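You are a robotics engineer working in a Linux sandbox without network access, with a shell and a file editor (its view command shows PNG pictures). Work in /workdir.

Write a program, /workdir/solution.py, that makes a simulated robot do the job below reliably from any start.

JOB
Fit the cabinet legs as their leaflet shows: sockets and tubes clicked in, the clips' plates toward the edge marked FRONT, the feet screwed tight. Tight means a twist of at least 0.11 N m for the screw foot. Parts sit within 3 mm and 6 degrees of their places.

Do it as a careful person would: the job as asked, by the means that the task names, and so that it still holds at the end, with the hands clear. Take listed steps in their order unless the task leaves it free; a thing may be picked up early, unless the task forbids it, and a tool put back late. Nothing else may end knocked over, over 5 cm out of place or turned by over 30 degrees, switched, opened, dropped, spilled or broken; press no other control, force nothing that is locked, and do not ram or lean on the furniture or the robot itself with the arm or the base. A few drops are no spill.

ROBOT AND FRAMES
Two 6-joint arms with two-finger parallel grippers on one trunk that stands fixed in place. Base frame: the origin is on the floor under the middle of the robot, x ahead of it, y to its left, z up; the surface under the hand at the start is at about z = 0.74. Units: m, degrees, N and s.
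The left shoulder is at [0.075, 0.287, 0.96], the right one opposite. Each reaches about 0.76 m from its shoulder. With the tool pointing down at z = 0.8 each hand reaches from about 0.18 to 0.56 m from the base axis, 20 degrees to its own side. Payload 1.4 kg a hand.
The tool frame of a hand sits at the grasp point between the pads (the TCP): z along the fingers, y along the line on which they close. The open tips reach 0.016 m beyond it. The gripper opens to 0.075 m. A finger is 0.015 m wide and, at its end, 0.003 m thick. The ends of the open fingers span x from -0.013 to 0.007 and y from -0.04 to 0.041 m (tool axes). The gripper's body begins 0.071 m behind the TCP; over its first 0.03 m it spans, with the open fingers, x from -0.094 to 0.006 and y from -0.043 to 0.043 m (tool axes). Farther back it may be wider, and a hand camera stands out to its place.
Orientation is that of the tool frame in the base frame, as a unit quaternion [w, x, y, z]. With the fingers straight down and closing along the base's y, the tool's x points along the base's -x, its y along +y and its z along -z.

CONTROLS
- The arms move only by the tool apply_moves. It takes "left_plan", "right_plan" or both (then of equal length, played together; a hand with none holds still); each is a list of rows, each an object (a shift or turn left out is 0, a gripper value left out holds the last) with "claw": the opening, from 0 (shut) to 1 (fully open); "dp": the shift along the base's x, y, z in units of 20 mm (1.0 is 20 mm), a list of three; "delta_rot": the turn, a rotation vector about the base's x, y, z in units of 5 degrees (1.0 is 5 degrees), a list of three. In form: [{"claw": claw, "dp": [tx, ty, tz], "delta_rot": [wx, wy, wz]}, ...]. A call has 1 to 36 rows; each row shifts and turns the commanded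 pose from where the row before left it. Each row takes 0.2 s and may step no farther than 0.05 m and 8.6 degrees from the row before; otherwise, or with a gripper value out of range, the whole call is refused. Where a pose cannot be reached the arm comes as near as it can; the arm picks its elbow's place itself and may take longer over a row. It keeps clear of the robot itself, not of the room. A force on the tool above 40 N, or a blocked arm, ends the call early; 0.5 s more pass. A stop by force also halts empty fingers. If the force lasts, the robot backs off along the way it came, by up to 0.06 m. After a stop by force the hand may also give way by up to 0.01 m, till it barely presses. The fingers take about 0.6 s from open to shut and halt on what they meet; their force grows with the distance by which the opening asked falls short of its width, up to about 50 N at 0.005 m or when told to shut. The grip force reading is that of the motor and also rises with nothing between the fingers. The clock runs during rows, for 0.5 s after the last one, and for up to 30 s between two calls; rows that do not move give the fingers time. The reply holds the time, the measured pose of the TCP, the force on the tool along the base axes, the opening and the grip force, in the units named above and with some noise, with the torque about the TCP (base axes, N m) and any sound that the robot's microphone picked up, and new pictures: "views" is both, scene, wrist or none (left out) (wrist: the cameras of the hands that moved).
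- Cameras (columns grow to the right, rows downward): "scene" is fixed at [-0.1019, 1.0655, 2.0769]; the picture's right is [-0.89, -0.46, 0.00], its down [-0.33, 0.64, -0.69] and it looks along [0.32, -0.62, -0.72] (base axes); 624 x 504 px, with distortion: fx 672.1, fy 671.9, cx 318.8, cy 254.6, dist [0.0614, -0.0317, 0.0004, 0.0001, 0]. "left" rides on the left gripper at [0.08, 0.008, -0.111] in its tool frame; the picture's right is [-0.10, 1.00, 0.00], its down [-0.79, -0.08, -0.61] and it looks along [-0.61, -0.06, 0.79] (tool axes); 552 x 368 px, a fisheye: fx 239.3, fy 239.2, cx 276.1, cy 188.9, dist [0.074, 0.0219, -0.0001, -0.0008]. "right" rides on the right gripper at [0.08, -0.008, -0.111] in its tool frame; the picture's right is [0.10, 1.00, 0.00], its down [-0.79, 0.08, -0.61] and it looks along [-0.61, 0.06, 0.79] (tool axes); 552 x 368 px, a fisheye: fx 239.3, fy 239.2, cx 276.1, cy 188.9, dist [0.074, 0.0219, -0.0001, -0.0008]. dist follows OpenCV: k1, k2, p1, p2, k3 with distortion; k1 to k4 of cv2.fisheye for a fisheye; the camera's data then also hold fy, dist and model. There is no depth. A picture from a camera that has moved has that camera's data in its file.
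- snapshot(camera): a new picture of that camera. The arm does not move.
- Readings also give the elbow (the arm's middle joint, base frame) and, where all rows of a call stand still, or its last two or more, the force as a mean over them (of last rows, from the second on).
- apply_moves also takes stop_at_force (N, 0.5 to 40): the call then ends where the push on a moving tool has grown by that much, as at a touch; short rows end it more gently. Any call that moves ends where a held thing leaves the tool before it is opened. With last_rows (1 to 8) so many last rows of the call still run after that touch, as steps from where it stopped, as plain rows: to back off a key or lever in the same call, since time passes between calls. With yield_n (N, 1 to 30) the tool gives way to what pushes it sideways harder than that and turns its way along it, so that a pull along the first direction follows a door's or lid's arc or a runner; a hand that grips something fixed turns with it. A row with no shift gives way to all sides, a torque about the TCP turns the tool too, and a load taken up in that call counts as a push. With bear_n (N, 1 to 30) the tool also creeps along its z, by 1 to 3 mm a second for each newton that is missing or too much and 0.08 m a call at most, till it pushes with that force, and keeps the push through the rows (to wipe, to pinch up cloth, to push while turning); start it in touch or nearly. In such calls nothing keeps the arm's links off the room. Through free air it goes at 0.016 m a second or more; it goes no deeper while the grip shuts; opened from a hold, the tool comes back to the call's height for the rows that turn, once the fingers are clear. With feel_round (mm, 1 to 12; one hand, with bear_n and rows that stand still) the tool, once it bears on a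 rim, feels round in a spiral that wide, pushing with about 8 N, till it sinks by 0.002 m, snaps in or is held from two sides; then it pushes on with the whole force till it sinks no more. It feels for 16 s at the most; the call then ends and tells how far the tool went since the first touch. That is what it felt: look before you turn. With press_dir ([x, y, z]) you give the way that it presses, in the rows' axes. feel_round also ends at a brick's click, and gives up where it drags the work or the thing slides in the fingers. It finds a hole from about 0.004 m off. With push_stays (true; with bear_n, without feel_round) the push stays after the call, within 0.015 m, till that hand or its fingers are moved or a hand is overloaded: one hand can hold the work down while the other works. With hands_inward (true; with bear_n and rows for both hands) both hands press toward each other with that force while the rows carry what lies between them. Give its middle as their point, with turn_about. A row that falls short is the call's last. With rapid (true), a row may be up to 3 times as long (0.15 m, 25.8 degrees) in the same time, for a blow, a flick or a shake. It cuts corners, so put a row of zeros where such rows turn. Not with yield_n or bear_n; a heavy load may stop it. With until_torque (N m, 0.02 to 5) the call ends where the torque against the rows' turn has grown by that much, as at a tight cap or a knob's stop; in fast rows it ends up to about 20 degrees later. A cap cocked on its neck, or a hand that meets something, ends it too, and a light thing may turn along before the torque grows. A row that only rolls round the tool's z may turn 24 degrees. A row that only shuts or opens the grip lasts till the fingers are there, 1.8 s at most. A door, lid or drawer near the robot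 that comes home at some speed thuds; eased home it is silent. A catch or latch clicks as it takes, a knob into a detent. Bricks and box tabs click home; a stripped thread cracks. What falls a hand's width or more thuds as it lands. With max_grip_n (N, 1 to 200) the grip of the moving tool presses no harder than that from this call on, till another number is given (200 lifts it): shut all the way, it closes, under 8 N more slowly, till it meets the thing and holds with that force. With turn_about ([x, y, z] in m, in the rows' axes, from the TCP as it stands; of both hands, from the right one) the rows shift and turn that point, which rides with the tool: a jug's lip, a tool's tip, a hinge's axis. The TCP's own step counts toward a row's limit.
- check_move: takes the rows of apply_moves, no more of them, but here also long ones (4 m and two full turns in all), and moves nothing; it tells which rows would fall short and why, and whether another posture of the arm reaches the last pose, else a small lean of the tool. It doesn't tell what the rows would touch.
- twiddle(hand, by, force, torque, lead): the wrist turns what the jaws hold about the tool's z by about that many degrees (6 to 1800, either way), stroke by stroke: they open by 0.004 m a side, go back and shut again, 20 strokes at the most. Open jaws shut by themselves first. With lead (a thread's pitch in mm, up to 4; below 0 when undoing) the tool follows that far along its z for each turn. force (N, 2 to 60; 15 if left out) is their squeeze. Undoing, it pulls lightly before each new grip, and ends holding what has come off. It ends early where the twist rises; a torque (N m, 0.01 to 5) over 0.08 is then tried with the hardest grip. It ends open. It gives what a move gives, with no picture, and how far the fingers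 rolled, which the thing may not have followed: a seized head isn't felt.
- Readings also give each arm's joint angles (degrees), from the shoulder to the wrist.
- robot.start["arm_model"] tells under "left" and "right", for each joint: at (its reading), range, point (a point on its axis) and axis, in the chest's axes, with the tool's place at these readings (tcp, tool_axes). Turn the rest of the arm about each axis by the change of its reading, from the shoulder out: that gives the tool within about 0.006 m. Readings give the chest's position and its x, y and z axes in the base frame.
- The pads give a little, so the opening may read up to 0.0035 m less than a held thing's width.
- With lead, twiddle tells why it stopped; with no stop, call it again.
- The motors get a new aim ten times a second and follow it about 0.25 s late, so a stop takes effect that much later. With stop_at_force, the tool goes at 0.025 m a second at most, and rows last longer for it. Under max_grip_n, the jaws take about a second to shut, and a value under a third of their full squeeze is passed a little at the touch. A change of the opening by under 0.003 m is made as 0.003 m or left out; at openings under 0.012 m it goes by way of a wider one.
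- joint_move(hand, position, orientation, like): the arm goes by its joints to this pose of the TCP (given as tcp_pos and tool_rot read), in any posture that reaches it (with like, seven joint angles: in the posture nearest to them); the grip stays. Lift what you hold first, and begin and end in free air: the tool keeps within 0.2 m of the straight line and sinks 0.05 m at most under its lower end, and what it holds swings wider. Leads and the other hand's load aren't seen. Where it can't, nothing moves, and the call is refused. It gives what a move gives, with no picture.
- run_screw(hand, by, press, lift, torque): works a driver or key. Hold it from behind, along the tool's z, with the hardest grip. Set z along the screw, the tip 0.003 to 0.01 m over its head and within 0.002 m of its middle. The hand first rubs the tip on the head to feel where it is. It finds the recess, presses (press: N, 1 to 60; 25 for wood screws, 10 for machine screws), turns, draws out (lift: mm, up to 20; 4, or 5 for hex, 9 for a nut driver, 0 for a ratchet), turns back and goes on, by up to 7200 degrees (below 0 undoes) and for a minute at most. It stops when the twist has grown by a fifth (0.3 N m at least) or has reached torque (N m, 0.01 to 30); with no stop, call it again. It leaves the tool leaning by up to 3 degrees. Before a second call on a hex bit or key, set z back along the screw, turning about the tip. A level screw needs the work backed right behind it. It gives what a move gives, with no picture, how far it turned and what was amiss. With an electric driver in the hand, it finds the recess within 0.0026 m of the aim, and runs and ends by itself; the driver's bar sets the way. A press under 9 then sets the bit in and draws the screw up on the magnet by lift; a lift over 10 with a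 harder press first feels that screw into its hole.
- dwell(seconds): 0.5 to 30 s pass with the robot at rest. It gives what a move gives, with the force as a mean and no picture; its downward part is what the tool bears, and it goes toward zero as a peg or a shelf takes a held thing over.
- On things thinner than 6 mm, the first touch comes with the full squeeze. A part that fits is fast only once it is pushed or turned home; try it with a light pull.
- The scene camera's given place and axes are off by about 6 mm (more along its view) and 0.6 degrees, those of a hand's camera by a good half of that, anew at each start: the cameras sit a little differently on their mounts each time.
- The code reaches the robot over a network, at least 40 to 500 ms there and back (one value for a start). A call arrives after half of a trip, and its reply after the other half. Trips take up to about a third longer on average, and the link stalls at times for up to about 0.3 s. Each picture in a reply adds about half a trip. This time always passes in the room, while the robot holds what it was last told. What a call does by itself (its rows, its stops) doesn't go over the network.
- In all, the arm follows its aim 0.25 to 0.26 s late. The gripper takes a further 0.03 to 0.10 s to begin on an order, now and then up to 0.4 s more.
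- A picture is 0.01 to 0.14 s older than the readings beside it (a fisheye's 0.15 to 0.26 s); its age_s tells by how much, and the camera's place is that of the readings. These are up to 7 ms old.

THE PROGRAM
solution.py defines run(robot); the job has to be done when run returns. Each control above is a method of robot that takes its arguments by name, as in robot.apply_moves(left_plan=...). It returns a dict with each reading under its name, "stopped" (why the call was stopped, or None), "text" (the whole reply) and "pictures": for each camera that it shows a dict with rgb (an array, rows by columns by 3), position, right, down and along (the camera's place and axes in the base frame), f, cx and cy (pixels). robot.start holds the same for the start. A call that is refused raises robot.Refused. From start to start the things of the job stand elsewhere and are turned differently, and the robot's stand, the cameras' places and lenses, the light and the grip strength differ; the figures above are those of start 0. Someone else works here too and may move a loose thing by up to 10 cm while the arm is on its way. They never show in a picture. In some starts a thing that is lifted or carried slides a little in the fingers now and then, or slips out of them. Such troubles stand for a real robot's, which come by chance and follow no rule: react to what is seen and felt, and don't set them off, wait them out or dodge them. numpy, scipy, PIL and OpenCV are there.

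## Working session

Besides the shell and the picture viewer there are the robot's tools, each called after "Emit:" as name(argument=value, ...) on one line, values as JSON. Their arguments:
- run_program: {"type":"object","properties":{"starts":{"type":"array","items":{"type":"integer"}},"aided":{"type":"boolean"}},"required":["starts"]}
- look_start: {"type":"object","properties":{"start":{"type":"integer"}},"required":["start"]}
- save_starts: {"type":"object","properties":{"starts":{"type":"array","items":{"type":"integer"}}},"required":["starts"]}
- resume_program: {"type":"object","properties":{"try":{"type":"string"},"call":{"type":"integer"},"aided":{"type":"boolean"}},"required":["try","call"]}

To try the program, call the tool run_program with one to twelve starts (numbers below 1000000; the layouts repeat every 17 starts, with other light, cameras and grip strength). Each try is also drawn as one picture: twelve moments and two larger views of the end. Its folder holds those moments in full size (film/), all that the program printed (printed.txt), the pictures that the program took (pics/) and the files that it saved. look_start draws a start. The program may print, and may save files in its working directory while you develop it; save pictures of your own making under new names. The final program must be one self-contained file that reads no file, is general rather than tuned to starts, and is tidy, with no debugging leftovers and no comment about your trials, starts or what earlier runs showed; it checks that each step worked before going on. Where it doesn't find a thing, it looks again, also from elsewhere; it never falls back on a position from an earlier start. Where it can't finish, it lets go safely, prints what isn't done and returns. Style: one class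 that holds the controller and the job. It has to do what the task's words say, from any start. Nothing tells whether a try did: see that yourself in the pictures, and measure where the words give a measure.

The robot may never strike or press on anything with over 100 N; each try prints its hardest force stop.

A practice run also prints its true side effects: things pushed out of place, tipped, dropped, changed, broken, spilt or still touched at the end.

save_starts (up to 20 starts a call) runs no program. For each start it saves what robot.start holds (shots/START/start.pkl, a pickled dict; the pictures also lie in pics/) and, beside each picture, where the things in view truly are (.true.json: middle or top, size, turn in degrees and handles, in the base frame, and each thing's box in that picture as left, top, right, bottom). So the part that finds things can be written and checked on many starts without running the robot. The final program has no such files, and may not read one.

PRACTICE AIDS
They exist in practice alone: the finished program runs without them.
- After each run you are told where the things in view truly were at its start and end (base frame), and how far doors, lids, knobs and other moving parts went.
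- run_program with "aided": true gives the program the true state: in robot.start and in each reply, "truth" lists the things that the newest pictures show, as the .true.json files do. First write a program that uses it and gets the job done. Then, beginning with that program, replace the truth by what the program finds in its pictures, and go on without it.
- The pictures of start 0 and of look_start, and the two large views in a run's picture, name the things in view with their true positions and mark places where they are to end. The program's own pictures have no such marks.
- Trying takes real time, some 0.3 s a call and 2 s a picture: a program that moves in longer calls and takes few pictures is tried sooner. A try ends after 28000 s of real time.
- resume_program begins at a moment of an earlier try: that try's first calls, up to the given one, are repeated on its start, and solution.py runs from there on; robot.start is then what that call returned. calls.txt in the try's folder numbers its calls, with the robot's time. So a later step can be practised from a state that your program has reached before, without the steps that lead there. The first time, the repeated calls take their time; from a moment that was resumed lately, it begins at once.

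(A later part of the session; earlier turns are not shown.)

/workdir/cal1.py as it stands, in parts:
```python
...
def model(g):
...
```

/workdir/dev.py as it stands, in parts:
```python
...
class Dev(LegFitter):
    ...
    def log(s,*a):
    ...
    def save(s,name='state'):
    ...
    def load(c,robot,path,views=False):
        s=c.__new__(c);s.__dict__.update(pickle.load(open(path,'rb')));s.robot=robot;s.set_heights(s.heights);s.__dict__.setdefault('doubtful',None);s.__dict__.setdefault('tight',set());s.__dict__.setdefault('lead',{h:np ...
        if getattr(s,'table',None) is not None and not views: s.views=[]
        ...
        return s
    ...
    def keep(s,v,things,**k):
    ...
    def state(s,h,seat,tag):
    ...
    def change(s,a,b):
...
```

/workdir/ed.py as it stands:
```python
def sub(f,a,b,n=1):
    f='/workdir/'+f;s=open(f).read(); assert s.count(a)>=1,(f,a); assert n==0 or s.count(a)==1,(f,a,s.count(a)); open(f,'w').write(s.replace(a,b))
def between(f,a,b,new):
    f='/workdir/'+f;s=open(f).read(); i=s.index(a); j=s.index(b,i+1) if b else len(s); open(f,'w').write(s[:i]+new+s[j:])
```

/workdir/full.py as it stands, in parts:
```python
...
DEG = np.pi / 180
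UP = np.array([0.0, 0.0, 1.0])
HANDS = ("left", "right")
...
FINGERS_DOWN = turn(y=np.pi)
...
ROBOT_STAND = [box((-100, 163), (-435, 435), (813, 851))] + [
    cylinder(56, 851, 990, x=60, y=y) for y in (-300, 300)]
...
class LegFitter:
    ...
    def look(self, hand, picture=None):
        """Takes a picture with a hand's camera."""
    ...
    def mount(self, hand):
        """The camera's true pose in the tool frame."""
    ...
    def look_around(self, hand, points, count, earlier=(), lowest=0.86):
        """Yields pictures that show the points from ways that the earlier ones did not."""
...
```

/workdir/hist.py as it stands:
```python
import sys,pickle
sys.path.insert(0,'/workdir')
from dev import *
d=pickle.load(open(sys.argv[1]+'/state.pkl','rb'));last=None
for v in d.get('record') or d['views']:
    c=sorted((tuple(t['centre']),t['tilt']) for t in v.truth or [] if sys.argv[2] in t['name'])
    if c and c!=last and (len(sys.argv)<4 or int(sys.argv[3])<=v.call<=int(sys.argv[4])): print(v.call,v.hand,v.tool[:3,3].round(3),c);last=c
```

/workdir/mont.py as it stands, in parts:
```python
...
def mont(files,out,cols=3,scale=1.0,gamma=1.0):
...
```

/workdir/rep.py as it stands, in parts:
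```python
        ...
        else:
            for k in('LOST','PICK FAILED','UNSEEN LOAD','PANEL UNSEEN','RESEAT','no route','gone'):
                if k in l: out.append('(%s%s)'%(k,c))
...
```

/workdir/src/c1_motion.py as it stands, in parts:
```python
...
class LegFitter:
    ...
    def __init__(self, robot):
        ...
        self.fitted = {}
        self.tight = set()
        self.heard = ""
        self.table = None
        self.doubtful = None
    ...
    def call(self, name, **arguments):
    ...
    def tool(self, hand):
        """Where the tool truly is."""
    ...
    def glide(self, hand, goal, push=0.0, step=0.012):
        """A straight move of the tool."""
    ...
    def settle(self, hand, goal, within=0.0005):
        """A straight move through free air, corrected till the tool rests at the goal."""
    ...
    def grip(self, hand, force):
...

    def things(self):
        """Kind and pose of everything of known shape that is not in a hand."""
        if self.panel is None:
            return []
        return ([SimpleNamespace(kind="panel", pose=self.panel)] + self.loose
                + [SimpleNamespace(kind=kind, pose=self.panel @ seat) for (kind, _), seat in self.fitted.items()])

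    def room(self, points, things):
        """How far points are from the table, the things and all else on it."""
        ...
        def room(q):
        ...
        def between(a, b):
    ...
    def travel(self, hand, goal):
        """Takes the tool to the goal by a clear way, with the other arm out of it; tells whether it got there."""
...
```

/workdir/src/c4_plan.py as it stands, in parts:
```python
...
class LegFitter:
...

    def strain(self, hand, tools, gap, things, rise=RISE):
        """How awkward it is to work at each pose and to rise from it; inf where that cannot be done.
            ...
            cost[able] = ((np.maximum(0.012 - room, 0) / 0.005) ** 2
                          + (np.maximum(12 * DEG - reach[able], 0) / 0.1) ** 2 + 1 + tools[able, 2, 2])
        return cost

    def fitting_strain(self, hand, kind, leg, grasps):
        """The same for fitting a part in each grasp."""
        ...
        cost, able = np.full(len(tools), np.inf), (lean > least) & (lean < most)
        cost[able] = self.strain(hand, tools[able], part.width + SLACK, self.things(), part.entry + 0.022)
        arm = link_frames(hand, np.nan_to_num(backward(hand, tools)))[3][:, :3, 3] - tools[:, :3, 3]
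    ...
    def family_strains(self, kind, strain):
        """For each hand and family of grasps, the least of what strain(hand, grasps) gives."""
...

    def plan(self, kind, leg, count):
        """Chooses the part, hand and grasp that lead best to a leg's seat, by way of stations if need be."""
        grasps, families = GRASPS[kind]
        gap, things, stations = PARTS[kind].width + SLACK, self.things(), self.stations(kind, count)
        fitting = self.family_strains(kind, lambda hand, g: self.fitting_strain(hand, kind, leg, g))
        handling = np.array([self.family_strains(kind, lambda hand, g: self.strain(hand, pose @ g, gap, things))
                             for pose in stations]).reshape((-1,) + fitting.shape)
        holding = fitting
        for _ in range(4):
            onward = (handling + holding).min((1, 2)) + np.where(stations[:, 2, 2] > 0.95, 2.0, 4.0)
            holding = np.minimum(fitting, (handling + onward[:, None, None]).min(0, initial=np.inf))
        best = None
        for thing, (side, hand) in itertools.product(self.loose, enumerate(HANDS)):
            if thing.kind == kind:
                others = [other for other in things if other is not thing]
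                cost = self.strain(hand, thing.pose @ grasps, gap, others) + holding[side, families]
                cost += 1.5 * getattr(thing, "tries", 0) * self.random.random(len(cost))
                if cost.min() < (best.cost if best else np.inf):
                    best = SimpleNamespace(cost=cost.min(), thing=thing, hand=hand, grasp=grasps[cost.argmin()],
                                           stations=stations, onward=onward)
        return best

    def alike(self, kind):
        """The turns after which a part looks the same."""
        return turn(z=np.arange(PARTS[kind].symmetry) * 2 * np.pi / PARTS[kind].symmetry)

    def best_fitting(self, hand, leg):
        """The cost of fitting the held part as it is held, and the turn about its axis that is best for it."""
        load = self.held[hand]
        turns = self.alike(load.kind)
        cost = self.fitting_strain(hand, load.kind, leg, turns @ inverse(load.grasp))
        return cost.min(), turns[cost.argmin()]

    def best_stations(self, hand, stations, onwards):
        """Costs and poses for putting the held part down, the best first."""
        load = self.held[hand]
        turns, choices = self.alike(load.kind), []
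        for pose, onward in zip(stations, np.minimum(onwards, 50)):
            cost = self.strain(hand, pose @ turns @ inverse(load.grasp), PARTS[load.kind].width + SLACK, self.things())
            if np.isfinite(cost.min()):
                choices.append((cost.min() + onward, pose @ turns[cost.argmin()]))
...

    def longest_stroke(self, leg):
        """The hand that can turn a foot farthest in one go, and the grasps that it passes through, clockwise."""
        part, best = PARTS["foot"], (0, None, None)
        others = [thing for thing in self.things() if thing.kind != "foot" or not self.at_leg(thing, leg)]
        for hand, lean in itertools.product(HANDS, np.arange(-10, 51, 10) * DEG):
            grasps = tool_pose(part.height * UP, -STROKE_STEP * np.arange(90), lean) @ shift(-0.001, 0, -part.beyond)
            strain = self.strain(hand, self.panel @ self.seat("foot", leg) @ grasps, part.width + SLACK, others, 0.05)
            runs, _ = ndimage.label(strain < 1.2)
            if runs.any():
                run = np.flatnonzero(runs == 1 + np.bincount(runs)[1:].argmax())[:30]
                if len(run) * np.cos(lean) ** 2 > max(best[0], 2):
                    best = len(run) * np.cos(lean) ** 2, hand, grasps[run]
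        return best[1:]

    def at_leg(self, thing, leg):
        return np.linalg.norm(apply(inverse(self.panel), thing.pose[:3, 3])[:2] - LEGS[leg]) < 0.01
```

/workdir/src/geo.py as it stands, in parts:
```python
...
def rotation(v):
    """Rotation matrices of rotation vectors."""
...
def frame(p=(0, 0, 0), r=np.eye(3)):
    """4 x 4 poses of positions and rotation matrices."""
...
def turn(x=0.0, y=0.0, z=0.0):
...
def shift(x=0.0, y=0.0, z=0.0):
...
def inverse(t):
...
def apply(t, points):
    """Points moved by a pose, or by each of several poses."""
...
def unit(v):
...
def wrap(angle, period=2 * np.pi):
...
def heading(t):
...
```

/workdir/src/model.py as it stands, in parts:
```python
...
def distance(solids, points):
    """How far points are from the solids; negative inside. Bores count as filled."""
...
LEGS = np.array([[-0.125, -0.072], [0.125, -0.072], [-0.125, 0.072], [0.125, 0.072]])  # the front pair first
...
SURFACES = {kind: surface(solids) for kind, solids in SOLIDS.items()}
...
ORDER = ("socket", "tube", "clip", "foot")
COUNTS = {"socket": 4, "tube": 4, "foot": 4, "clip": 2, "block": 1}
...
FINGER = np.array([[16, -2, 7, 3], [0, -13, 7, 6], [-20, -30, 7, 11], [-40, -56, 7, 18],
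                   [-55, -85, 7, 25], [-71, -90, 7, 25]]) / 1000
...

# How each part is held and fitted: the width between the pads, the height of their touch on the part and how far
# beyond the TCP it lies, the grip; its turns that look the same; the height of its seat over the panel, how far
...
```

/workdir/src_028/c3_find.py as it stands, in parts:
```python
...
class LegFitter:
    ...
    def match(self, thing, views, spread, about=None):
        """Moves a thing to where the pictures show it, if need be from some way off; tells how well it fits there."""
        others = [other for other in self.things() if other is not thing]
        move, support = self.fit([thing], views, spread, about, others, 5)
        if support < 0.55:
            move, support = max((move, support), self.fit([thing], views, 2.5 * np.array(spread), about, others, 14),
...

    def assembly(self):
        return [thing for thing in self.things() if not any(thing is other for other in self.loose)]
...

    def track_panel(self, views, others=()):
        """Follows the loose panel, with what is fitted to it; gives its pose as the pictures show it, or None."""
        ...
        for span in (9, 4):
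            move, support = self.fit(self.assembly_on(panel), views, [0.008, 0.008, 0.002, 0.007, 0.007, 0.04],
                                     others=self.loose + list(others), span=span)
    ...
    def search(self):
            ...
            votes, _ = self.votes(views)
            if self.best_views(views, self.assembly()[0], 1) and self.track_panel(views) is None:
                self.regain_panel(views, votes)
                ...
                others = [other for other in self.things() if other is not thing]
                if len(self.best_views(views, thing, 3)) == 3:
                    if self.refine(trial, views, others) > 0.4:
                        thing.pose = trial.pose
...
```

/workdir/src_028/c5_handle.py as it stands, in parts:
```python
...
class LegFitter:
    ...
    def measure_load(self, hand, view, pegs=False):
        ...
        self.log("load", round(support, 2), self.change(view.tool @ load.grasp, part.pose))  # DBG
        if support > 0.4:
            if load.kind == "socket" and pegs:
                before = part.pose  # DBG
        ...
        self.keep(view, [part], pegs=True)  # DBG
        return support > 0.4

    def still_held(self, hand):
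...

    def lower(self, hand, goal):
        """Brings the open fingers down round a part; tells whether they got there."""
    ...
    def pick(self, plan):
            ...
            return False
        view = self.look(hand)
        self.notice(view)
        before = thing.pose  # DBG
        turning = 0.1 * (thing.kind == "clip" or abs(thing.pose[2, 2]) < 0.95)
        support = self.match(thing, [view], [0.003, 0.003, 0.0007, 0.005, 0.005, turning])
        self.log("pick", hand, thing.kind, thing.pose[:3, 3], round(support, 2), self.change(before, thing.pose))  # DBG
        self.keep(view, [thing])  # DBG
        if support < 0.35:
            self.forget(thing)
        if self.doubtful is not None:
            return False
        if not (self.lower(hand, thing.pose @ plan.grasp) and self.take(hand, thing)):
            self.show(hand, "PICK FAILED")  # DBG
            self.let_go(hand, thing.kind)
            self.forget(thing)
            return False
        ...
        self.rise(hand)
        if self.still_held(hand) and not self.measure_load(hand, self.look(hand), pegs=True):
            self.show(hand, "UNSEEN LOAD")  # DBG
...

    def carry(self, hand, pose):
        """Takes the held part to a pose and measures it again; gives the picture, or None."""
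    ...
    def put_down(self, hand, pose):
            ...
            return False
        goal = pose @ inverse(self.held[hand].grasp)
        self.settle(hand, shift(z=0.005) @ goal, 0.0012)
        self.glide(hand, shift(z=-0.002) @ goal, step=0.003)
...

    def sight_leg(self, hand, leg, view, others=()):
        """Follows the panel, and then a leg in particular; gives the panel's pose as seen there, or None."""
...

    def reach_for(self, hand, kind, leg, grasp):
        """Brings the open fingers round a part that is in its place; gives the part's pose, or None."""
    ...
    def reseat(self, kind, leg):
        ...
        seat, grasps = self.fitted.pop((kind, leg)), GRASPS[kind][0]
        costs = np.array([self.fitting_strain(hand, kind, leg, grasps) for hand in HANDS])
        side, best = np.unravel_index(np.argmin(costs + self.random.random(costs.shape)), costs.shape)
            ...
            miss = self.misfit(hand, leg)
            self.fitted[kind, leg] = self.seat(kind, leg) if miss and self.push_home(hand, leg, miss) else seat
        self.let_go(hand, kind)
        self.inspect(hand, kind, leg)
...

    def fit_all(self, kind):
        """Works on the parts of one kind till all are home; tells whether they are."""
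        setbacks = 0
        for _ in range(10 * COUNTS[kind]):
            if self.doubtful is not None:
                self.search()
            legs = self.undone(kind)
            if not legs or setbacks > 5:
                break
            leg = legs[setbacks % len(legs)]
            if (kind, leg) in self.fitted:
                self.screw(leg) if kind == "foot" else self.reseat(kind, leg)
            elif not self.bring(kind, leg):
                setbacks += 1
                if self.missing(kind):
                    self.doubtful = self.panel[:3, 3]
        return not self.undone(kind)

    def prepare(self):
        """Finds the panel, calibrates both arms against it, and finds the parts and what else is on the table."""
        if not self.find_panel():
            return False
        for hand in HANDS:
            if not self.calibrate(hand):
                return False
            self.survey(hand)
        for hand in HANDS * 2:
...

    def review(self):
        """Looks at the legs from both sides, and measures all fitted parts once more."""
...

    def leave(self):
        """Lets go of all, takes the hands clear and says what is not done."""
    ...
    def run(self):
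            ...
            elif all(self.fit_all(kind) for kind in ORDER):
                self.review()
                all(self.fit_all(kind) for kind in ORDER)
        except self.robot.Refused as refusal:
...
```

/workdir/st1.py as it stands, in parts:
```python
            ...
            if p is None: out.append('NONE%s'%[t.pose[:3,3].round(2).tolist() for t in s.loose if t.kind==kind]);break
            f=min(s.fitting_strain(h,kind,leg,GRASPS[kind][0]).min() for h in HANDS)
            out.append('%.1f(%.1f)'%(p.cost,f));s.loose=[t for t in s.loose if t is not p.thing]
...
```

```bash
cd /workdir && python3 - <<'EOF'
from ed import *
P='src/c4_plan.py';H='src/c5_handle.py'
# ---- plan: the part itself is no obstacle to its own fitting
sub(P,'def fitting_strain(self, hand, kind, leg, grasps):','def fitting_strain(self, hand, kind, leg, grasps, things):')
sub(P,'part.width + SLACK, self.things(), part.entry + 0.022)','part.width + SLACK, things, part.entry + 0.022)')
between(P,'    def plan(self','    def alike(','''    def plan(self, kind, leg, count):
        """Chooses the part, hand and grasp that lead best to a leg's seat, by way of stations if need be."""
        (grasps, families), gap = GRASPS[kind], PARTS[kind].width + SLACK
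        stations, things, best = self.stations(kind, count), self.things(), None
        handling = np.array([self.family_strains(kind, lambda hand, g: self.strain(hand, pose @ g, gap, things))
                             for pose in stations]).reshape(-1, 2, families.max() + 1)
        for thing in [thing for thing in self.loose if thing.kind == kind]:
            others = self.things(but=thing)
            holding = fitting = self.family_strains(kind, lambda hand, g: self.fitting_strain(hand, kind, leg, g, others))
            for _ in range(4):
                onward = (handling + holding).min((1, 2)) + np.where(stations[:, 2, 2] > 0.95, 2.0, 4.0)
                holding = np.minimum(fitting, (handling + onward[:, None, None]).min(0, initial=np.inf))
            for hand, later in zip(HANDS, holding):
                cost = self.strain(hand, thing.pose @ grasps, gap, others) + later[families]
                cost += 1.5 * getattr(thing, "tries", 0) * self.random.random(len(cost))
                if cost.min() < (best.cost if best else np.inf):
                    best = SimpleNamespace(cost=cost.min(), thing=thing, hand=hand, grasp=grasps[cost.argmin()],
                                           stations=stations, onward=onward)
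        return best

    def picking_strain(self, thing, pose):
        """How awkward the best grasp of a loose part would be if it lay in this pose."""
        tools, others = pose @ GRASPS[thing.kind][0], self.things(but=thing)
        return min(self.strain(hand, tools, PARTS[thing.kind].width + SLACK, others).min() for hand in HANDS)

    def plan_nudge(self, thing):
        """A hand and the two ends of a stroke of its shut fingers that pushes a part to a roomier place, or None."""
        points, others, best = apply(thing.pose, SURFACES[thing.kind]), self.things(but=thing), (np.inf, None)
        middle, low = points.mean(0), points[:, 2].min() + 0.008
        points[:, 2], middle[2] = np.maximum(points[:, 2], low), low
        for angle, length in itertools.product(np.arange(24) * 15 * DEG, (0.015, 0.03, 0.05, 0.08)):
            way = rotation(angle * UP)[:, 0]
            swept = points + length * np.linspace(0.3, 1, 4)[:, None, None] * way
            if self.room(swept, others).min() < 0.002 or self.on_table(middle + length * way) < 0.04:
                continue
            gain = min(self.picking_strain(thing, shift(*length * way) @ thing.pose), 15) + self.random.random()
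            play = self.random.uniform(0.005, 0.02, (300, 1))
            starts = (frame(middle - way * (((middle - points) @ way).max() + play))
                      @ turn(*self.random.normal(0, 0.4, (2, 300))) @ turn(z=self.random.uniform(-3, 3, 300))
                      @ FINGERS_DOWN @ shift(z=-FINGER[0, 0]))
            ends = frame(way * (play + length)) @ starts
            for hand in HANDS if gain < best[0] else ():
                cost = gain + self.strain(hand, starts, 0, self.things()) + self.strain(hand, ends, 0, others)
                if cost.min() < best[0]:
                    best = cost.min(), (hand, starts[cost.argmin()], ends[cost.argmin()])
        return best[1]

''')
sub(P,'turns @ inverse(load.grasp))\n        return cost.min()','turns @ inverse(load.grasp), self.things())\n        return cost.min()')
between(P,'    def longest_stroke(','    def at_leg(','''    def longest_stroke(self, leg):
        """The hand that can turn a foot farthest in one go, and the grasps that it passes through, clockwise."""
        part, best = PARTS["foot"], (0, None, None)
        others = [thing for thing in self.things() if thing.kind != "foot" or not self.at_leg(thing, leg)]
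        for hand, lean in itertools.product(HANDS, np.arange(-10, 51, 10) * DEG):
            grasps = tool_pose(part.height * UP, -STROKE_STEP * np.arange(90), lean) @ shift(-0.001, 0, -part.beyond)
            strain = self.strain(hand, self.panel @ self.seat("foot", leg) @ grasps, part.width + SLACK, others, 0.05)
            for limit in (1.0, 2.5, 10.0):
                runs, _ = ndimage.label(strain < limit)
                run = np.flatnonzero(runs == 1 + np.bincount(runs, minlength=2)[1:].argmax())[:30]
                worth = (len(run) - 3) * np.cos(lean) ** 2 / limit
                if worth > best[0]:
                    best = worth, hand, grasps[run]
        return best[1:]

''')
sub('src/c1_motion.py','''    def things(self):
        """Kind and pose of everything of known shape that is not in a hand."""
        if self.panel is None:
            return []
        return ([SimpleNamespace(kind="panel", pose=self.panel)] + self.loose
                + [SimpleNamespace(kind=kind, pose=self.panel @ seat) for (kind, _), seat in self.fitted.items()])
''','''    def assembly(self, panel):
        """Kind and pose of the panel and of the parts that are fitted to it."""
        return [SimpleNamespace(kind="panel", pose=panel)] + [
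            SimpleNamespace(kind=kind, pose=panel @ seat) for (kind, _), seat in self.fitted.items()]

    def things(self, but=None):
        """Everything of known shape that is not in a hand."""
        if self.panel is None:
            return []
        return self.assembly(self.panel) + [thing for thing in self.loose if thing is not but]
''')
F='src/c3_find.py'
between(F,'    def assembly(self):','    def track_panel','')
sub(F,'self.assembly_on(panel)','self.assembly(panel)')
sub(F,'self.assembly()[0]','self.things()[0]')
sub(F,'''        others = [other for other in self.things() if other is not thing]
        move, support = self.fit([thing], views, spread, about, others, 5)''','''        others = self.things(but=thing)
        move, support = self.fit([thing], views, spread, about, others, 5)''')
sub(F,'''                others = [other for other in self.things() if other is not thing]
                if len(self.best_views(views, thing, 3)) == 3:
                    if self.refine(trial, views, others) > 0.4:''','''                if len(self.best_views(views, thing, 3)) == 3:
                    if self.refine(trial, views, self.things(but=thing)) > 0.4:''')

# ---- handling
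sub(H,'if support > 0.4:\n            if load.kind','if support > 0.35:\n            if load.kind')
sub(H,'        return support > 0.4\n','        return support > 0.35\n')
sub(H,'''    def lower(self, hand, goal):''','''    def glances(self, hand):
        """Yields a picture and, if that will not do, another when the arm has had time to come to rest."""
        yield self.look(hand)
        self.call("dwell", seconds=1.5)
        self.log("SECOND LOOK")  # DBG
        yield self.look(hand)

    def lower(self, hand, goal):''')
between(H,'        view = self.look(hand)\n        self.notice(view)','        if self.doubtful is not None:\n            return False','''        turning = 0.1 * (thing.kind == "clip" or abs(thing.pose[2, 2]) < 0.95)
        for view in self.glances(hand):
            before = thing.pose  # DBG
            support = self.match(thing, [view], [0.003, 0.003, 0.0007, 0.005, 0.005, turning])
            self.log("pick", hand, thing.kind, thing.pose[:3, 3], round(support, 2), self.change(before, thing.pose))  # DBG
            self.keep(view, [thing])  # DBG
            if support > 0.35:
                self.notice(view)
                break
        else:
            self.forget(thing)
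''')
sub(H,'''        if self.still_held(hand) and not self.measure_load(hand, self.look(hand), pegs=True):''','''        if self.still_held(hand) and not any(self.measure_load(hand, view, True) for view in self.glances(hand)):''')
between(H,'    def carry(','        goal = pose @ inverse(self.held[hand].grasp)\n        self.settle','''    def nudge(self, thing):
        """Pushes a part that cannot be grasped where it lies aside with the shut fingers."""
        stroke = self.plan_nudge(thing)
        self.log("NUDGE", thing.kind, thing.pose[:3, 3], stroke and (stroke[0], stroke[1][:3, 3], stroke[2][:3, 3]))  # DBG
        if stroke is None:
            return
        hand, start, end = stroke
        self.grip(hand, 15)
        if self.travel(hand, shift(z=RISE) @ start):
            if self.lower(hand, start):
                self.glide(hand, end, step=0.004)
                self.glide(hand, frame(0.006 * unit((start - end)[:3, 3])) @ self.tool(hand))
            self.rise(hand)
            self.forget(thing)

    def carry(self, hand, pose):
        """Takes the held part to a pose; tells whether it got there."""
        arrived = self.travel(hand, pose @ inverse(self.held[hand].grasp))
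        return self.still_held(hand) and arrived

    def put_down(self, hand, pose):
        """Sets the held part down in this pose; tells whether it stands there."""
        kind = self.held[hand].kind
        if not self.carry(hand, shift(z=0.02) @ pose):
            return False
        self.measure_load(hand, self.look(hand))
''')
between(H,'    def sight_leg(','    def reach_for(','''    def sight_leg(self, hand, leg, others=()):
        """Measures the held part, if any, and follows the panel, at one leg in particular.
        Gives the picture and the panel's pose as seen there, or None."""
        for view in self.glances(hand):
            if self.held[hand] and not self.measure_load(hand, view):
                continue
            hiding = list(others) + ([self.carried(hand, view)] if self.held[hand] else [])
            panel = self.track_panel([view], hiding)
            if panel is not None:
                move, support = self.fit(self.assembly(panel), [view], [0.0007, 0.0007, 0.0004, 0.002, 0.002, 0.002],
                                         panel @ shift(*LEGS[leg]), self.loose + hiding, 3, 0.06)
                self.keep(view, self.assembly(move @ panel), others=hiding, at=apply(self.panel, [*LEGS[leg], 0.03]), half=75, k=2)  # DBG
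                return SimpleNamespace(view=view, panel=move @ panel)
        self.log("PANEL UNSEEN")  # DBG
        self.keep(view, self.assembly(self.panel), half=150, k=1)  # DBG
        self.doubtful = self.panel[:3, 3]
        return None

    def misfit(self, hand, leg):
        """Looks how high the held part is over its seat, how far off its axis, how it is turned, and how far
        aside it is if it stands on the rim."""
        seen = self.still_held(hand) and self.sight_leg(hand, leg)
        if not seen:
            return None
        part = self.carried(hand, seen.view)
        miss, sight = (part.pose - seen.panel @ self.seat(part.kind, leg))[:3, 3], (part.pose - seen.view.pose)[:3, 3]
        aside = miss + sight * (PARTS[part.kind].entry - miss[2]) / sight[2]
        self.log("   MISFIT", part.kind, (miss * 1e3).round(1), (aside[:2] * 1e3).round(1), "%.1f" % (wrap(heading(inverse(seen.panel) @ part.pose), np.pi / 2) / DEG))  # DBG
        return SimpleNamespace(height=miss[2], off=np.linalg.norm(miss[:2]), aside=aside[:2],
                               yaw=heading(inverse(seen.panel) @ part.pose))

    def offer(self, hand, leg, spin):
        """Sets the held part into the mouth of its place; gives how it then sits, or None."""
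        load, aside = self.held[hand], np.zeros(2)
        entry, seat = PARTS[load.kind].entry, self.seat(load.kind, leg) @ spin
        seen = self.carry(hand, shift(z=entry + 0.015) @ self.panel @ seat) and self.sight_leg(hand, leg)
        if not seen or np.isinf(self.fitting_strain(hand, load.kind, leg, spin @ inverse(load.grasp[None]), self.things())):
            return None
        for attempt in range(12):
            yaw = self.random.normal(0, 3 * DEG) * (load.kind == "socket" and attempt > 5)
            start = shift(*aside, entry + 0.003) @ seen.panel @ seat @ turn(z=yaw) @ inverse(load.grasp)
            self.settle(hand, start)
            self.state(hand, seen.panel @ seat, "start")  # DBG
            self.glide(hand, shift(z=-0.011) @ start, step=0.002)
            self.state(hand, seen.panel @ seat, "offered")  # DBG
            miss = self.misfit(hand, leg)
            if miss and miss.height < entry - min(entry / 4, 0.003) and miss.off < 0.004:
                return miss
            self.rise(hand, 0.012)
            if miss is None or miss.off > 0.008:
                return None
            aside += self.random.normal(0, 0.0001 * attempt, 2) - np.clip(miss.aside, -0.003, 0.003) * max(
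                1 / (attempt + 1.5), 0.3)
        return None

    def push_home(self, hand, leg, miss):
        """Slides the held part down bit by bit, and pushes harder and harder till it clicks or is seen on its seat.
        Gives how far it then is over its seat."""
        kind, self.heard = self.held[hand].kind, ""
        axis = frame((self.tool(hand) @ self.held[hand].grasp)[:3, 3])
        goal = axis @ shift(z=-miss.height) @ turn(z=-miss.yaw * (kind == "clip")) @ inverse(axis) @ self.tool(hand)
        height, force = miss.height, 6
        while height > 0.011 and force < 20:
            stopped = self.glide(hand, shift(z=height - 0.008) @ goal, force, step=0.004)
            self.state(hand, axis @ shift(z=-miss.height), "slide %d" % force)  # DBG
            before, height = height, (self.tool(hand) - goal)[2, 3]
            force += 20 if stopped else 6 * (before - height < 0.003)
        for force in (6, 12, 18, 24, 29, 34) if height <= 0.011 else ():
            stopped = self.glide(hand, goal, force, step=0.004)
            self.state(hand, axis @ shift(z=-miss.height), "push %d" % force)  # DBG
            if "snap" in self.heard:
                height = 0.0
            elif stopped or force >= (18 if kind == "clip" else 34):
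                miss = self.misfit(hand, leg)
                height = miss.height if miss else height
            if height < HOME or stopped or not miss:
                break
        self.glide(hand, shift(z=0.003) @ self.tool(hand))
        return height

    def inspect(self, hand, kind, leg):
        """Looks how a fitted part sits; gives its pose as seen, or None."""
        seat, support = self.fitted.pop((kind, leg)), 0.0
        seen = self.sight_leg(hand, leg, [SimpleNamespace(kind=kind, pose=self.panel @ seat)])
        if seen:
            part = SimpleNamespace(kind=kind, pose=seen.panel @ seat)
            support = self.match(part, [seen.view], [0.0003, 0.0003, 0.004, 0.005, 0.005, 0.1 * (kind == "clip")])
            self.log("INSPECT", kind, leg, round(support, 2), self.change(seen.panel @ self.seat(kind, leg), part.pose))  # DBG
            self.keep(seen.view, [part], others=self.assembly(seen.panel))  # DBG
        if support < 0.35:
            self.fitted[kind, leg] = seat
            self.unsure.add(leg)
            return None
        self.fitted[kind, leg] = self.on_axis(kind, leg, inverse(seen.panel) @ part.pose)
        return seen.panel @ self.fitted[kind, leg]

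    def on_axis(self, kind, leg, pose):
        return shift(*LEGS[leg], pose[2, 3]) @ turn(z=heading(pose) * (kind == "clip"))

    def install(self, hand, leg, spin):
        """Sets the held part into its place and, but for a foot, pushes it home."""
        kind, miss = self.held[hand].kind, self.offer(hand, leg, spin)
        if miss is None:
            return
        height = miss.height if kind == "foot" else self.push_home(hand, leg, miss)
        if height > PARTS[kind].stays:
            self.rise(hand, PARTS[kind].entry + 0.012 - height)
        elif self.still_held(hand):
            self.fitted[kind, leg] = shift(z=height) @ self.seat(kind, leg)
            self.let_go(hand, kind)
            self.inspect(hand, kind, leg)
        self.still_held(hand)

''')
sub(H,'self.fitting_strain(hand, kind, leg, grasps) for hand','self.fitting_strain(hand, kind, leg, grasps, self.things()) for hand')
sub(H,'''            self.fitted[kind, leg] = self.seat(kind, leg) if miss and self.push_home(hand, leg, miss) else seat
''','''            self.fitted[kind, leg] = shift(z=self.push_home(hand, leg, miss)) @ self.seat(kind, leg) if miss else seat
''')
between(H,'    def fit_all(','    def prepare(','''    def fit_all(self, kind):
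        """Works on the parts of one kind till all are home; tells whether they are."""
        setbacks = 0
        for _ in range(10 * COUNTS[kind]):
            if self.doubtful is not None:
                self.search()
            if self.unsure:
                self.review(sorted(self.unsure))
                continue
            legs = self.undone(kind)
            if not legs or setbacks > 7:
                break
            leg = legs[setbacks % len(legs)]
            if (kind, leg) in self.fitted:
                self.screw(leg) if kind == "foot" else self.reseat(kind, leg)
            elif not self.bring(kind, leg):
                setbacks += 1
                cramped = [thing for thing in self.loose
                           if thing.kind == kind and self.picking_strain(thing, thing.pose) > 3 / setbacks]
                if cramped:
                    self.nudge(cramped[setbacks % len(cramped)])
                elif self.missing(kind):
                    self.doubtful = self.panel[:3, 3]
        return not self.undone(kind)

''')
between(H,'    def review(','    def leave(','''    def review(self, legs):
        """Looks at legs from both sides and measures their parts anew; gives up those that are not there."""
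        self.unsure = set()
        points = apply(self.panel, np.c_[LEGS[legs], [0.04] * len(legs)])
        views = [view for hand in HANDS for view in self.look_around(hand, points, 4)]
        panel = self.track_panel(views)
        if panel is None:
            self.doubtful = self.panel[:3, 3]
            return
        for leg in legs:
            topmost = True
            for kind in [kind for kind in ORDER[::-1] if (kind, leg) in self.fitted]:
                seat = self.fitted.pop((kind, leg))
                part = SimpleNamespace(kind=kind, pose=panel @ seat)
                best = self.best_views(views, part, 5)
                support = self.match(part, best, [0.001, 0.001, 0.003, 0.005, 0.005, 0.1 * (kind == "clip")])
                self.log("REVIEW", kind, leg, round(support, 2), self.change(panel @ self.seat(kind, leg), part.pose))  # DBG
                if topmost and support < 0.25 and len(best) > 2:
                    self.tight.discard(leg)
                    self.doubtful = part.pose[:3, 3]
                else:
                    topmost = False
                    self.fitted[kind, leg] = self.on_axis(kind, leg, inverse(panel) @ part.pose) if support > 0.45 else seat

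''')
sub(H,'self.review()\n','self.review([0, 1, 2, 3])\n')
sub('src/c1_motion.py','        self.tight = set()\n','        self.tight = set()\n        self.unsure = set()\n')
between('src/model.py','# How each part is held','SLACK =','''HOME = 0.0012  # a part that is no higher over its seat is home

# How each part is held and fitted: the width between the pads, the height of their touch on the part and how far
# beyond the TCP it lies, the grip; its turns that look the same; the height of its seat over the panel; how far
# over the seat it first meets its place, and how far over it it may be let go; the least, the best and the
# greatest lean of the tool in fitting it.
PARTS = {
    "socket": SimpleNamespace(width=0.0377, height=0.030, beyond=0.007, grip=50, symmetry=4, seat=-0.009,
                              entry=0.009, stays=HOME, leans=np.array([18, 35, 52]) * DEG),
    "tube": SimpleNamespace(width=0.0317, height=0.068, beyond=0.005, grip=50, symmetry=24, seat=0.005,
                            entry=0.0235, stays=HOME, leans=np.array([-22, 10, 52]) * DEG),
    "clip": SimpleNamespace(width=0.0418, height=0.011, beyond=0.0105, grip=50, symmetry=1, seat=0.0286,
                            entry=0.0607, stays=0.045, leans=np.array([-22, 10, 42]) * DEG),
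    "foot": SimpleNamespace(width=0.0477, height=0.031, beyond=0.009, grip=30, symmetry=24, seat=0.0702,
                            entry=0.019, stays=0.017, leans=np.array([-22, 5, 52]) * DEG)}
''')
sub('dev.py',"s.__dict__.setdefault('tight',set());","s.__dict__.setdefault('tight',set());s.__dict__.setdefault('unsure',set());")
sub('rep.py',"'no route','gone')","'no route','gone','NUDGE','SECOND LOOK')")
sub('st1.py','GRASPS[kind][0]).min() for h in HANDS)','GRASPS[kind][0],s.things()).min() for h in HANDS)')
EOF
python3 build.py; grep -n "assembly_on\|assembly()" src/*.py
cat > st3.py <<'EOF'
from st2 import *
def show(s,t):
    t0=time.time();n=s.plan_nudge(t)
    if n is None: return 'none %.0fs'%(time.time()-t0)
    h,a,b=n;d=(b-a)[:3,3]
    return '%s start %s way %s tilt %.0f %.0fs'%(h,(a[:3,3]*1e3).round(),(d*1e3).round(),np.arccos(-a[2,2])/DEG,time.time()-t0)
s=Dev.load(None,'runs/028_start59/state.pkl');t=[t for t in s.loose if t.kind=='clip'][0];print(t.pose[:3,3],heading(t.pose)/DEG,s.panel[:3,3],s.on_table(t.pose[:3,3]),show(s,t))
for st in sys.argv[1:]:
    for s,t,leg in cases(st,12):
        if np.isinf(graspable(s,t)): print(st,t.kind,t.pose[:3,3].round(3),show(s,t),flush=True)
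EOF
python3 st3.py 34 36 39 41 43 45
```

```text
[0.1925 0.0019 0.7396] 72.52541080702285 [ 0.3631 -0.1568  0.758 ] 0.03091123804736412 right start [208. -44. 762.] way [ 0. 59.  0.] tilt 28 4s
34 tube [0.373 0.317 0.756] left start [276. 278. 764.] way [66. 18.  0.] tilt 8 3s
36 tube [0.312 0.249 0.756] left start [278. 268. 764.] way [ 17. -65.   0.] tilt 4 5s
36 clip [0.189 0.063 0.74 ] left start [184. 124. 763.] way [ 11. -42.   0.] tilt 22 4s
39 clip [0.201 0.103 0.74 ] left start [171.  92. 762.] way [41. 24.  0.] tilt 32 5s
41 clip [0.302 0.026 0.74 ] right start [315.  83. 764.] way [-26. -96.   0.] tilt 2 5s
43 socket [ 0.748 -0.391  0.74 ] right start [ 755. -431.  757.] way [-31.  54.   0.] tilt 58 1s
43 socket [ 0.765 -0.393  0.74 ] right start [ 706. -396.  757.] way [32.  0.  0.] tilt 56 2s
43 socket [ 0.708 -0.53   0.74 ] right start [ 728. -494.  759.] way [-21. -21.   0.] tilt 49 2s
45 socket [0.755 0.27  0.74 ] left start [705. 295. 759.] way [ 27. -16.   0.] tilt 46 1s
45 foot [ 0.469 -0.556  0.748] right start [ 464. -610.  762.] way [17. 65.  0.] tilt 31 1s
```

```bash
cd /workdir && python3 - <<'EOF'
from ed import *
P='src/c4_plan.py'
sub(P,'''            gain = min(self.picking_strain(thing, shift(*length * way) @ thing.pose), 15) + self.random.random()
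''','''            outward = length * way[0] * np.sign(middle[0] - 0.4)
            gain = min(self.picking_strain(thing, shift(*length * way) @ thing.pose), 15) + 60 * outward
            gain += self.random.random()
''')
sub(P,'gain = min(self.pick','after = min(self.pick');sub(P,'gain += self','after += self');sub(P,'if gain < best[0]','if after < best[0]');sub(P,'cost = gain + ','cost = after + ')
EOF
python3 build.py; python3 st3.py 43 45; tail -3 runs/028_start59/calls.txt
cat > solution.py <<'EOF'
import sys,os;sys.path.insert(0,'/workdir')
from dev import *
def run(robot):
    s=Dev.load(robot,'/workdir/runs/028_start59/state.pkl');s.reply=robot.start if 'left_tcp_pos' in robot.start else s.reply
    try:
        s.fit_all('clip');s.leave()
    finally: s.save()
EOF
```

```text
[0.1925 0.0019 0.7396] 72.52541080702285 [ 0.3631 -0.1568  0.758 ] 0.03091123804736412 left start [195. -33. 762.] way [25. 94.  0.] tilt 25 4s
43 socket [ 0.748 -0.391  0.74 ] right start [ 755. -431.  757.] way [-31.  54.   0.] tilt 58 1s
43 socket [ 0.765 -0.393  0.74 ] right start [ 706. -396.  757.] way [32.  0.  0.] tilt 56 2s
43 socket [ 0.708 -0.53   0.74 ] right start [ 728. -494.  759.] way [-21. -21.   0.] tilt 49 2s
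45 socket [0.755 0.27  0.74 ] left start [705. 295. 759.] way [ 27. -16.   0.] tilt 46 1s
45 foot [ 0.469 -0.556  0.748] right start [ 464. -610.  762.] way [17. 65.  0.] tilt 31 1s
524 1026.9 s apply_moves
525 1027.1 s snapshot
526 1060.5 s apply_moves
```

```bash
cd /workdir && python3 - <<'EOF'
from ed import *
P='src/c4_plan.py'
between(P,'            outward = length','            play = self.random','''            inward = length * way[0] * np.sign(0.4 - middle[0])
            after = min(self.picking_strain(thing, shift(*length * way) @ thing.pose), 15 if inward > 0 else np.inf)
            after += self.random.random() - 60 * inward
''')
EOF
python3 build.py
```

```text
(no output)
```

Emit:
resume_program(try="028_start59", call=526, aided=true)

```text
start 59: the program ran to its end; ended at 2203 s after 362 calls; force stops 0; side effects: none; picture: runs/030_start59/film.png
truly, at the start (base frame, m): cabinet floor panel middle [0.364, -0.15, 0.749], turned -90.0 degrees; plinth clip middle [0.231, 0.191, 0.751], turned -26.0 degrees; plinth clip middle [0.219, 0.082, 0.751], turned 86.0 degrees; leg socket middle [0.59, 0.181, 0.759], turned -108.0 degrees; leg tube middle [0.4, 0.059, 0.782], turned -54.0 degrees; screw foot middle [0.474, -0.52, 0.759], turned -97.0 degrees; leg socket middle [0.611, -0.453, 0.759], turned 121.0 degrees; leg tube middle [0.407, 0.13, 0.782], turned -82.0 degrees; screw foot middle [0.206, -0.53, 0.759], turned 26.0 degrees; leg socket middle [0.477, 0.112, 0.759], turned -70.0 degrees; leg tube middle [0.29, 0.058, 0.782], turned -84.0 degrees; screw foot middle [0.202, -0.245, 0.759], turned 19.0 degrees; leg socket middle [0.532, -0.36, 0.759], turned -86.0 degrees; leg tube middle [0.31, 0.165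, 0.782], turned -65.0 degrees; screw foot middle [0.288, -0.558, 0.759], turned 59.0 degrees; green lever breaker middle [0.325, -0.64, 0.778], turned -93.0 degrees
truly, at the end (base frame, m): cabinet floor panel middle [0.363, -0.149, 0.749], turned -90.0 degrees; plinth clip middle [0.284, -0.024, 0.797], turned -90.0 degrees; plinth clip middle [0.199, 0.049, 0.751], turned 69.0 degrees; leg socket middle [0.436, -0.024, 0.767], turned -90.0 degrees; leg tube middle [0.436, -0.274, 0.805], turned -72.0 degrees; screw foot middle [0.474, -0.52, 0.759], turned -97.0 degrees; leg socket middle [0.292, -0.024, 0.767], turned -90.0 degrees; leg tube middle [0.292, -0.024, 0.805], turned 156.0 degrees; screw foot middle [0.206, -0.53, 0.759], turned 26.0 degrees; leg socket middle [0.292, -0.274, 0.767], turned 90.0 degrees; leg tube middle [0.436, -0.024, 0.805], turned -41.0 degrees; screw foot middle [0.202, -0.245, 0.759], turned 19.0 degrees; leg socket middle [0.436, -0.274, 0.767], turned 0.0 degrees; leg tube middle [0.292, -0.274, 0.805], turned -67.0 degrees; screw foot middle [0.288, -0.558, 0.759], turned 59.0 degrees; thick pine block middle [0.345, -0.43, 0.753], turned -90.0 degrees
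Not done: clip of the second front leg, foot of the first front leg, foot of the second front leg, foot of the first back leg, foot of the second back leg
```

```bash
cd /workdir && cut -c1-220 runs/030_start59/dbg.txt | head -70; python3 hist.py runs/030_start59 clip 526 2000 | cut -c1-200 | head -30
```

```text
#526 1060s plan clip 1 None
#526 1060s NUDGE clip [0.1925 0.0019 0.7396] ('right', array([ 0.1989, -0.0322,  0.7632]), array([0.2142, 0.0252, 0.7632]))
#530 1088s lowered [ 0.9  0.6 -0.4]
#546 1134s panel 0.77 [ 0.7  0.2  0.7 -0.1 -0.1 -0.1]
#546 1134s search 0.17 6 {'socket': 0, 'tube': 0, 'foot': 0, 'clip': 0, 'block': 0}
#546 1134s plan clip 1 right 2.0 -0
#550 1151s pick right clip [0.1989 0.0484 0.7398] 0.01 0.0 0.0 0.0 0.0 0.0 0.0
#551 1154s SECOND LOOK
#552 1154s pick right clip [0.1989 0.0484 0.7398] 0.02 0.0 0.0 0.0 0.0 0.0 0.0
#565 1196s panel 0.78 [-1.1  0.1 -0.  -0.2  0.1  0.1]
#565 1196s search 0.17 6 {'socket': 0, 'tube': 0, 'foot': 0, 'clip': 0, 'block': 0}
#565 1196s plan clip 1 left 2.0 -0
#568 1206s pick left clip [0.1993 0.0491 0.7402] 0.0 0.0 0.0 0.0 0.0 0.0 0.0
#569 1209s SECOND LOOK
#570 1209s pick left clip [0.1993 0.0491 0.7402] 0.0 0.0 0.0 0.0 0.0 0.0 0.0
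#582 1246s panel 0.79 [ 0.4  0.4 -0.  -0.2  0.   0. ]
#582 1246s search 0.17 6 {'socket': 0, 'tube': 0, 'foot': 0, 'clip': 0, 'block': 0}
#582 1246s plan clip 1 right 2.0 -0
#586 1263s pick right clip [0.1985 0.0488 0.74  ] 0.02 0.0 0.0 0.0 0.0 0.0 0.0
#587 1266s SECOND LOOK
#588 1266s pick right clip [0.1985 0.0488 0.74  ] 0.01 0.0 0.0 0.0 0.0 0.0 0.0
#601 1306s panel 0.78 [ 0.3 -0.1  0.5 -0.1 -0.  -0. ]
#601 1306s search 0.17 6 {'socket': 0, 'tube': 0, 'foot': 0, 'clip': 0, 'block': 0}
#601 1306s plan clip 1 right 2.0 -0
#605 1325s pick right clip [0.1986 0.0485 0.7402] 0.01 0.0 0.0 0.0 0.0 0.0 0.0
#606 1328s SECOND LOOK
#607 1328s pick right clip [0.1986 0.0485 0.7402] 0.01 0.0 0.0 0.0 0.0 0.0 0.0
#620 1363s panel 0.77 [ 0.7 -0.4  0.3 -0.2 -0.1 -0.1]
#620 1363s search 0.17 6 {'socket': 0, 'tube': 0, 'foot': 0, 'clip': 0, 'block': 0}
#620 1363s plan clip 1 right 2.0 -0
#624 1382s pick right clip [0.1992 0.0487 0.7405] 0.02 0.0 0.0 0.0 0.0 0.0 0.0
#625 1384s SECOND LOOK
#626 1384s pick right clip [0.1992 0.0487 0.7405] 0.02 0.0 0.0 0.0 0.0 0.0 0.0
#639 1423s panel 0.77 [-0.3 -0.1  0.3 -0.1 -0.1 -0. ]
#639 1423s search 0.17 6 {'socket': 0, 'tube': 0, 'foot': 0, 'clip': 0, 'block': 0}
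#639 1423s plan clip 1 left 2.0 -0
#642 1435s pick left clip [0.1989 0.0486 0.7402] 0.0 0.0 0.0 0.0 0.0 0.0 0.0
#643 1437s SECOND LOOK
#644 1437s pick left clip [0.1989 0.0486 0.7402] 0.0 0.0 0.0 0.0 0.0 0.0 0.0
#656 1469s panel 0.75 [-0.8 -0.2  0.4 -0.2 -0.1  0. ]
#656 1469s search 0.17 6 {'socket': 0, 'tube': 0, 'foot': 0, 'clip': 0, 'block': 0}
#656 1469s plan clip 1 right 2.0 -0
#660 1488s pick right clip [0.1989 0.0489 0.74  ] 0.01 0.0 0.0 0.0 0.0 0.0 0.0
#661 1491s SECOND LOOK
#662 1491s pick right clip [0.1989 0.0489 0.74  ] 0.01 0.0 0.0 0.0 0.0 0.0 0.0
#675 1530s panel 0.77 [ 1.   0.4  0.3 -0.1 -0.  -0.1]
#675 1530s search 0.17 6 {'socket': 0, 'tube': 0, 'foot': 0, 'clip': 0, 'block': 0}
#675 1530s plan clip 1 right 2.0 -0
#679 1549s pick right clip [0.1991 0.0487 0.7403] 0.01 0.0 0.0 0.0 0.0 0.0 0.0
#680 1551s SECOND LOOK
#681 1551s pick right clip [0.1991 0.0487 0.7403] 0.01 0.0 0.0 0.0 0.0 0.0 0.0
#694 1590s panel 0.74 [-0.7  0.1  0.6 -0.1 -0.1  0.1]
#694 1590s search 0.17 6 {'socket': 0, 'tube': 0, 'foot': 0, 'clip': 0, 'block': 0}
#694 1590s plan clip 1 right 2.0 -0
#698 1608s pick right clip [0.1992 0.0491 0.7403] 0.01 0.0 0.0 0.0 0.0 0.0 0.0
#699 1610s SECOND LOOK
#700 1610s pick right clip [0.1992 0.0491 0.7403] 0.01 0.0 0.0 0.0 0.0 0.0 0.0
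#713 1650s panel 0.77 [ 0.5 -0.2  0.7 -0.2 -0.1 -0.1]
#713 1650s search 0.17 6 {'socket': 0, 'tube': 0, 'foot': 0, 'clip': 0, 'block': 0}
#713 1650s plan clip 1 right 2.0 -0
#717 1668s pick right clip [0.1991 0.0486 0.7405] 0.01 0.0 0.0 0.0 0.0 0.0 0.0
#718 1671s SECOND LOOK
#719 1671s pick right clip [0.1991 0.0486 0.7405] 0.01 0.0 0.0 0.0 0.0 0.0 0.0
#732 1709s panel 0.77 [-0.6  0.3  0.5 -0.1 -0.   0.1]
#732 1709s search 0.17 6 {'socket': 0, 'tube': 0, 'foot': 0, 'clip': 0, 'block': 0}
#732 1709s plan clip 1 right 2.0 -0
#736 1727s pick right clip [0.199  0.0486 0.7397] 0.01 0.0 0.0 0.0 0.0 0.0 0.0
#737 1730s SECOND LOOK
#738 1730s pick right clip [0.199  0.0486 0.7397] 0.01 0.0 0.0 0.0 0.0 0.0 0.0
#751 1769s panel 0.78 [-0.   0.8 -0.2 -0.1 -0.   0.1]
536 left [0.291 0.049 0.87 ] [((0.199, 0.049, 0.751), 0), ((0.284, -0.024, 0.797), 0)]
```

```bash
cd /workdir && ls runs/030_start59/pics | grep png | sed -n 1,12p | tr '\n' ' '; python3 - <<'EOF'
import glob,cv2,sys
sys.path.insert(0,'/workdir')
import mont
f=sorted(glob.glob('/workdir/runs/030_start59/pics/*.png'),key=lambda f:int(f.split('/')[-1].split('_')[0]))
f=[x for x in f if not x.split('/')[-1].startswith('000')]
print(len(f),f[6],f[14])
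mont.mont([cv2.imread(f[6]),cv2.imread(f[14])],'/workdir/pics/m.png',2)
EOF
```

```text
589_left.png 591_left.png 594_left.png 596_left.png 598_left.png 600_left.png 604_right.png 606_right.png 609_left.png 611_left.png 613_left.png 616_left.png 152 /workdir/runs/030_start59/pics/604_right.png /workdir/runs/030_start59/pics/623_left.png
```

View /workdir/pics/m.png

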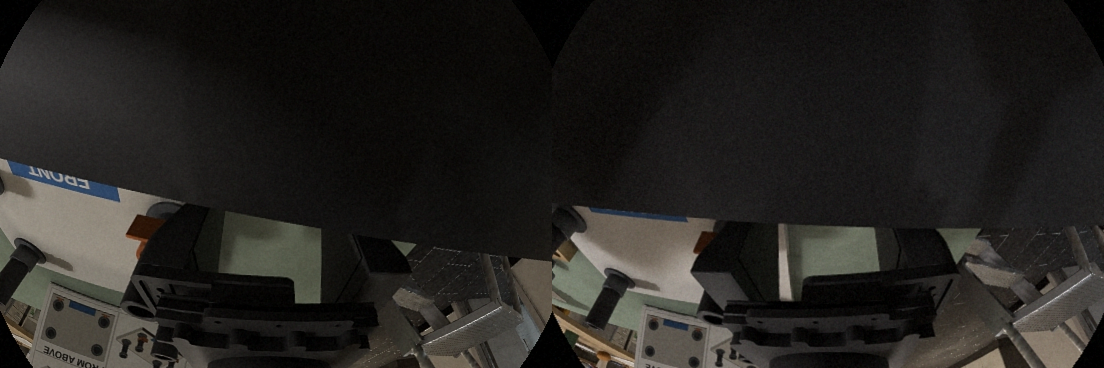

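```bash
cd /workdir && python3 - <<'EOF'
from ed import *
P='src/c4_plan.py';H='src/c5_handle.py'
sub(P,'''    def strain(self, hand''','''    def screened(self, hand, tools):
        """Whether the robot's stand comes between the hand's camera and its work at these poses."""
        work, eye = tools[..., None, :3, 3], apply(tools, self.mount(hand)[None, :3, 3]) + RISE * UP
        return distance(ROBOT_STAND, work + np.linspace(0.3, 1, 10)[:, None] * (eye - work)).min(-1) < 0.01

    def strain(self, hand''')
sub(P,'''/ 0.1) ** 2 + 1 + tools[able, 2, 2])''','''/ 0.1) ** 2
                          + 1 + tools[able, 2, 2] + 4 * self.screened(hand, tools[able]))''')
sub(H,'''        turning = 0.1 * (thing.kind == "clip" or abs(thing.pose[2, 2]) < 0.95)
        for view in self.glances(hand):''','''        turning = 0.1 * (thing.kind == "clip" or abs(thing.pose[2, 2]) < 0.95)
        screened = self.screened(hand, thing.pose @ plan.grasp)
        for view in self.glances(hand):''')
sub(H,'''            if support > 0.35:
                self.notice(view)''','''            if support > 0.35 or screened:
                self.notice(view)''')
sub(H,'''        if self.still_held(hand) and not any(self.measure_load(hand, view, True) for view in self.glances(hand)):''','''        if self.still_held(hand) and not any(self.measure_load(hand, view, pegs=True) or screened
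                                             for view in self.glances(hand)):''')
EOF
python3 build.py; python3 - <<'EOF'
import sys;sys.path.insert(0,'/workdir')
from dev import *
s=Dev.load(None,'/workdir/runs/030_start59/state.pkl');s.log=lambda *a:None
print([(t.kind,t.pose[:3,3]) for t in s.loose if t.kind=='clip'])
t=[t for t in s.loose if t.kind=='clip'][0];t.tries=0
p=s.plan('clip',1,45);print(p.hand,p.cost,s.screened(p.hand,t.pose@p.grasp),(t.pose@p.grasp)[:3,0])
EOF
```

```text
[]Traceback (most recent call last):
  File "<stdin>", line 5, in <module>
IndexError: list index out of range
```

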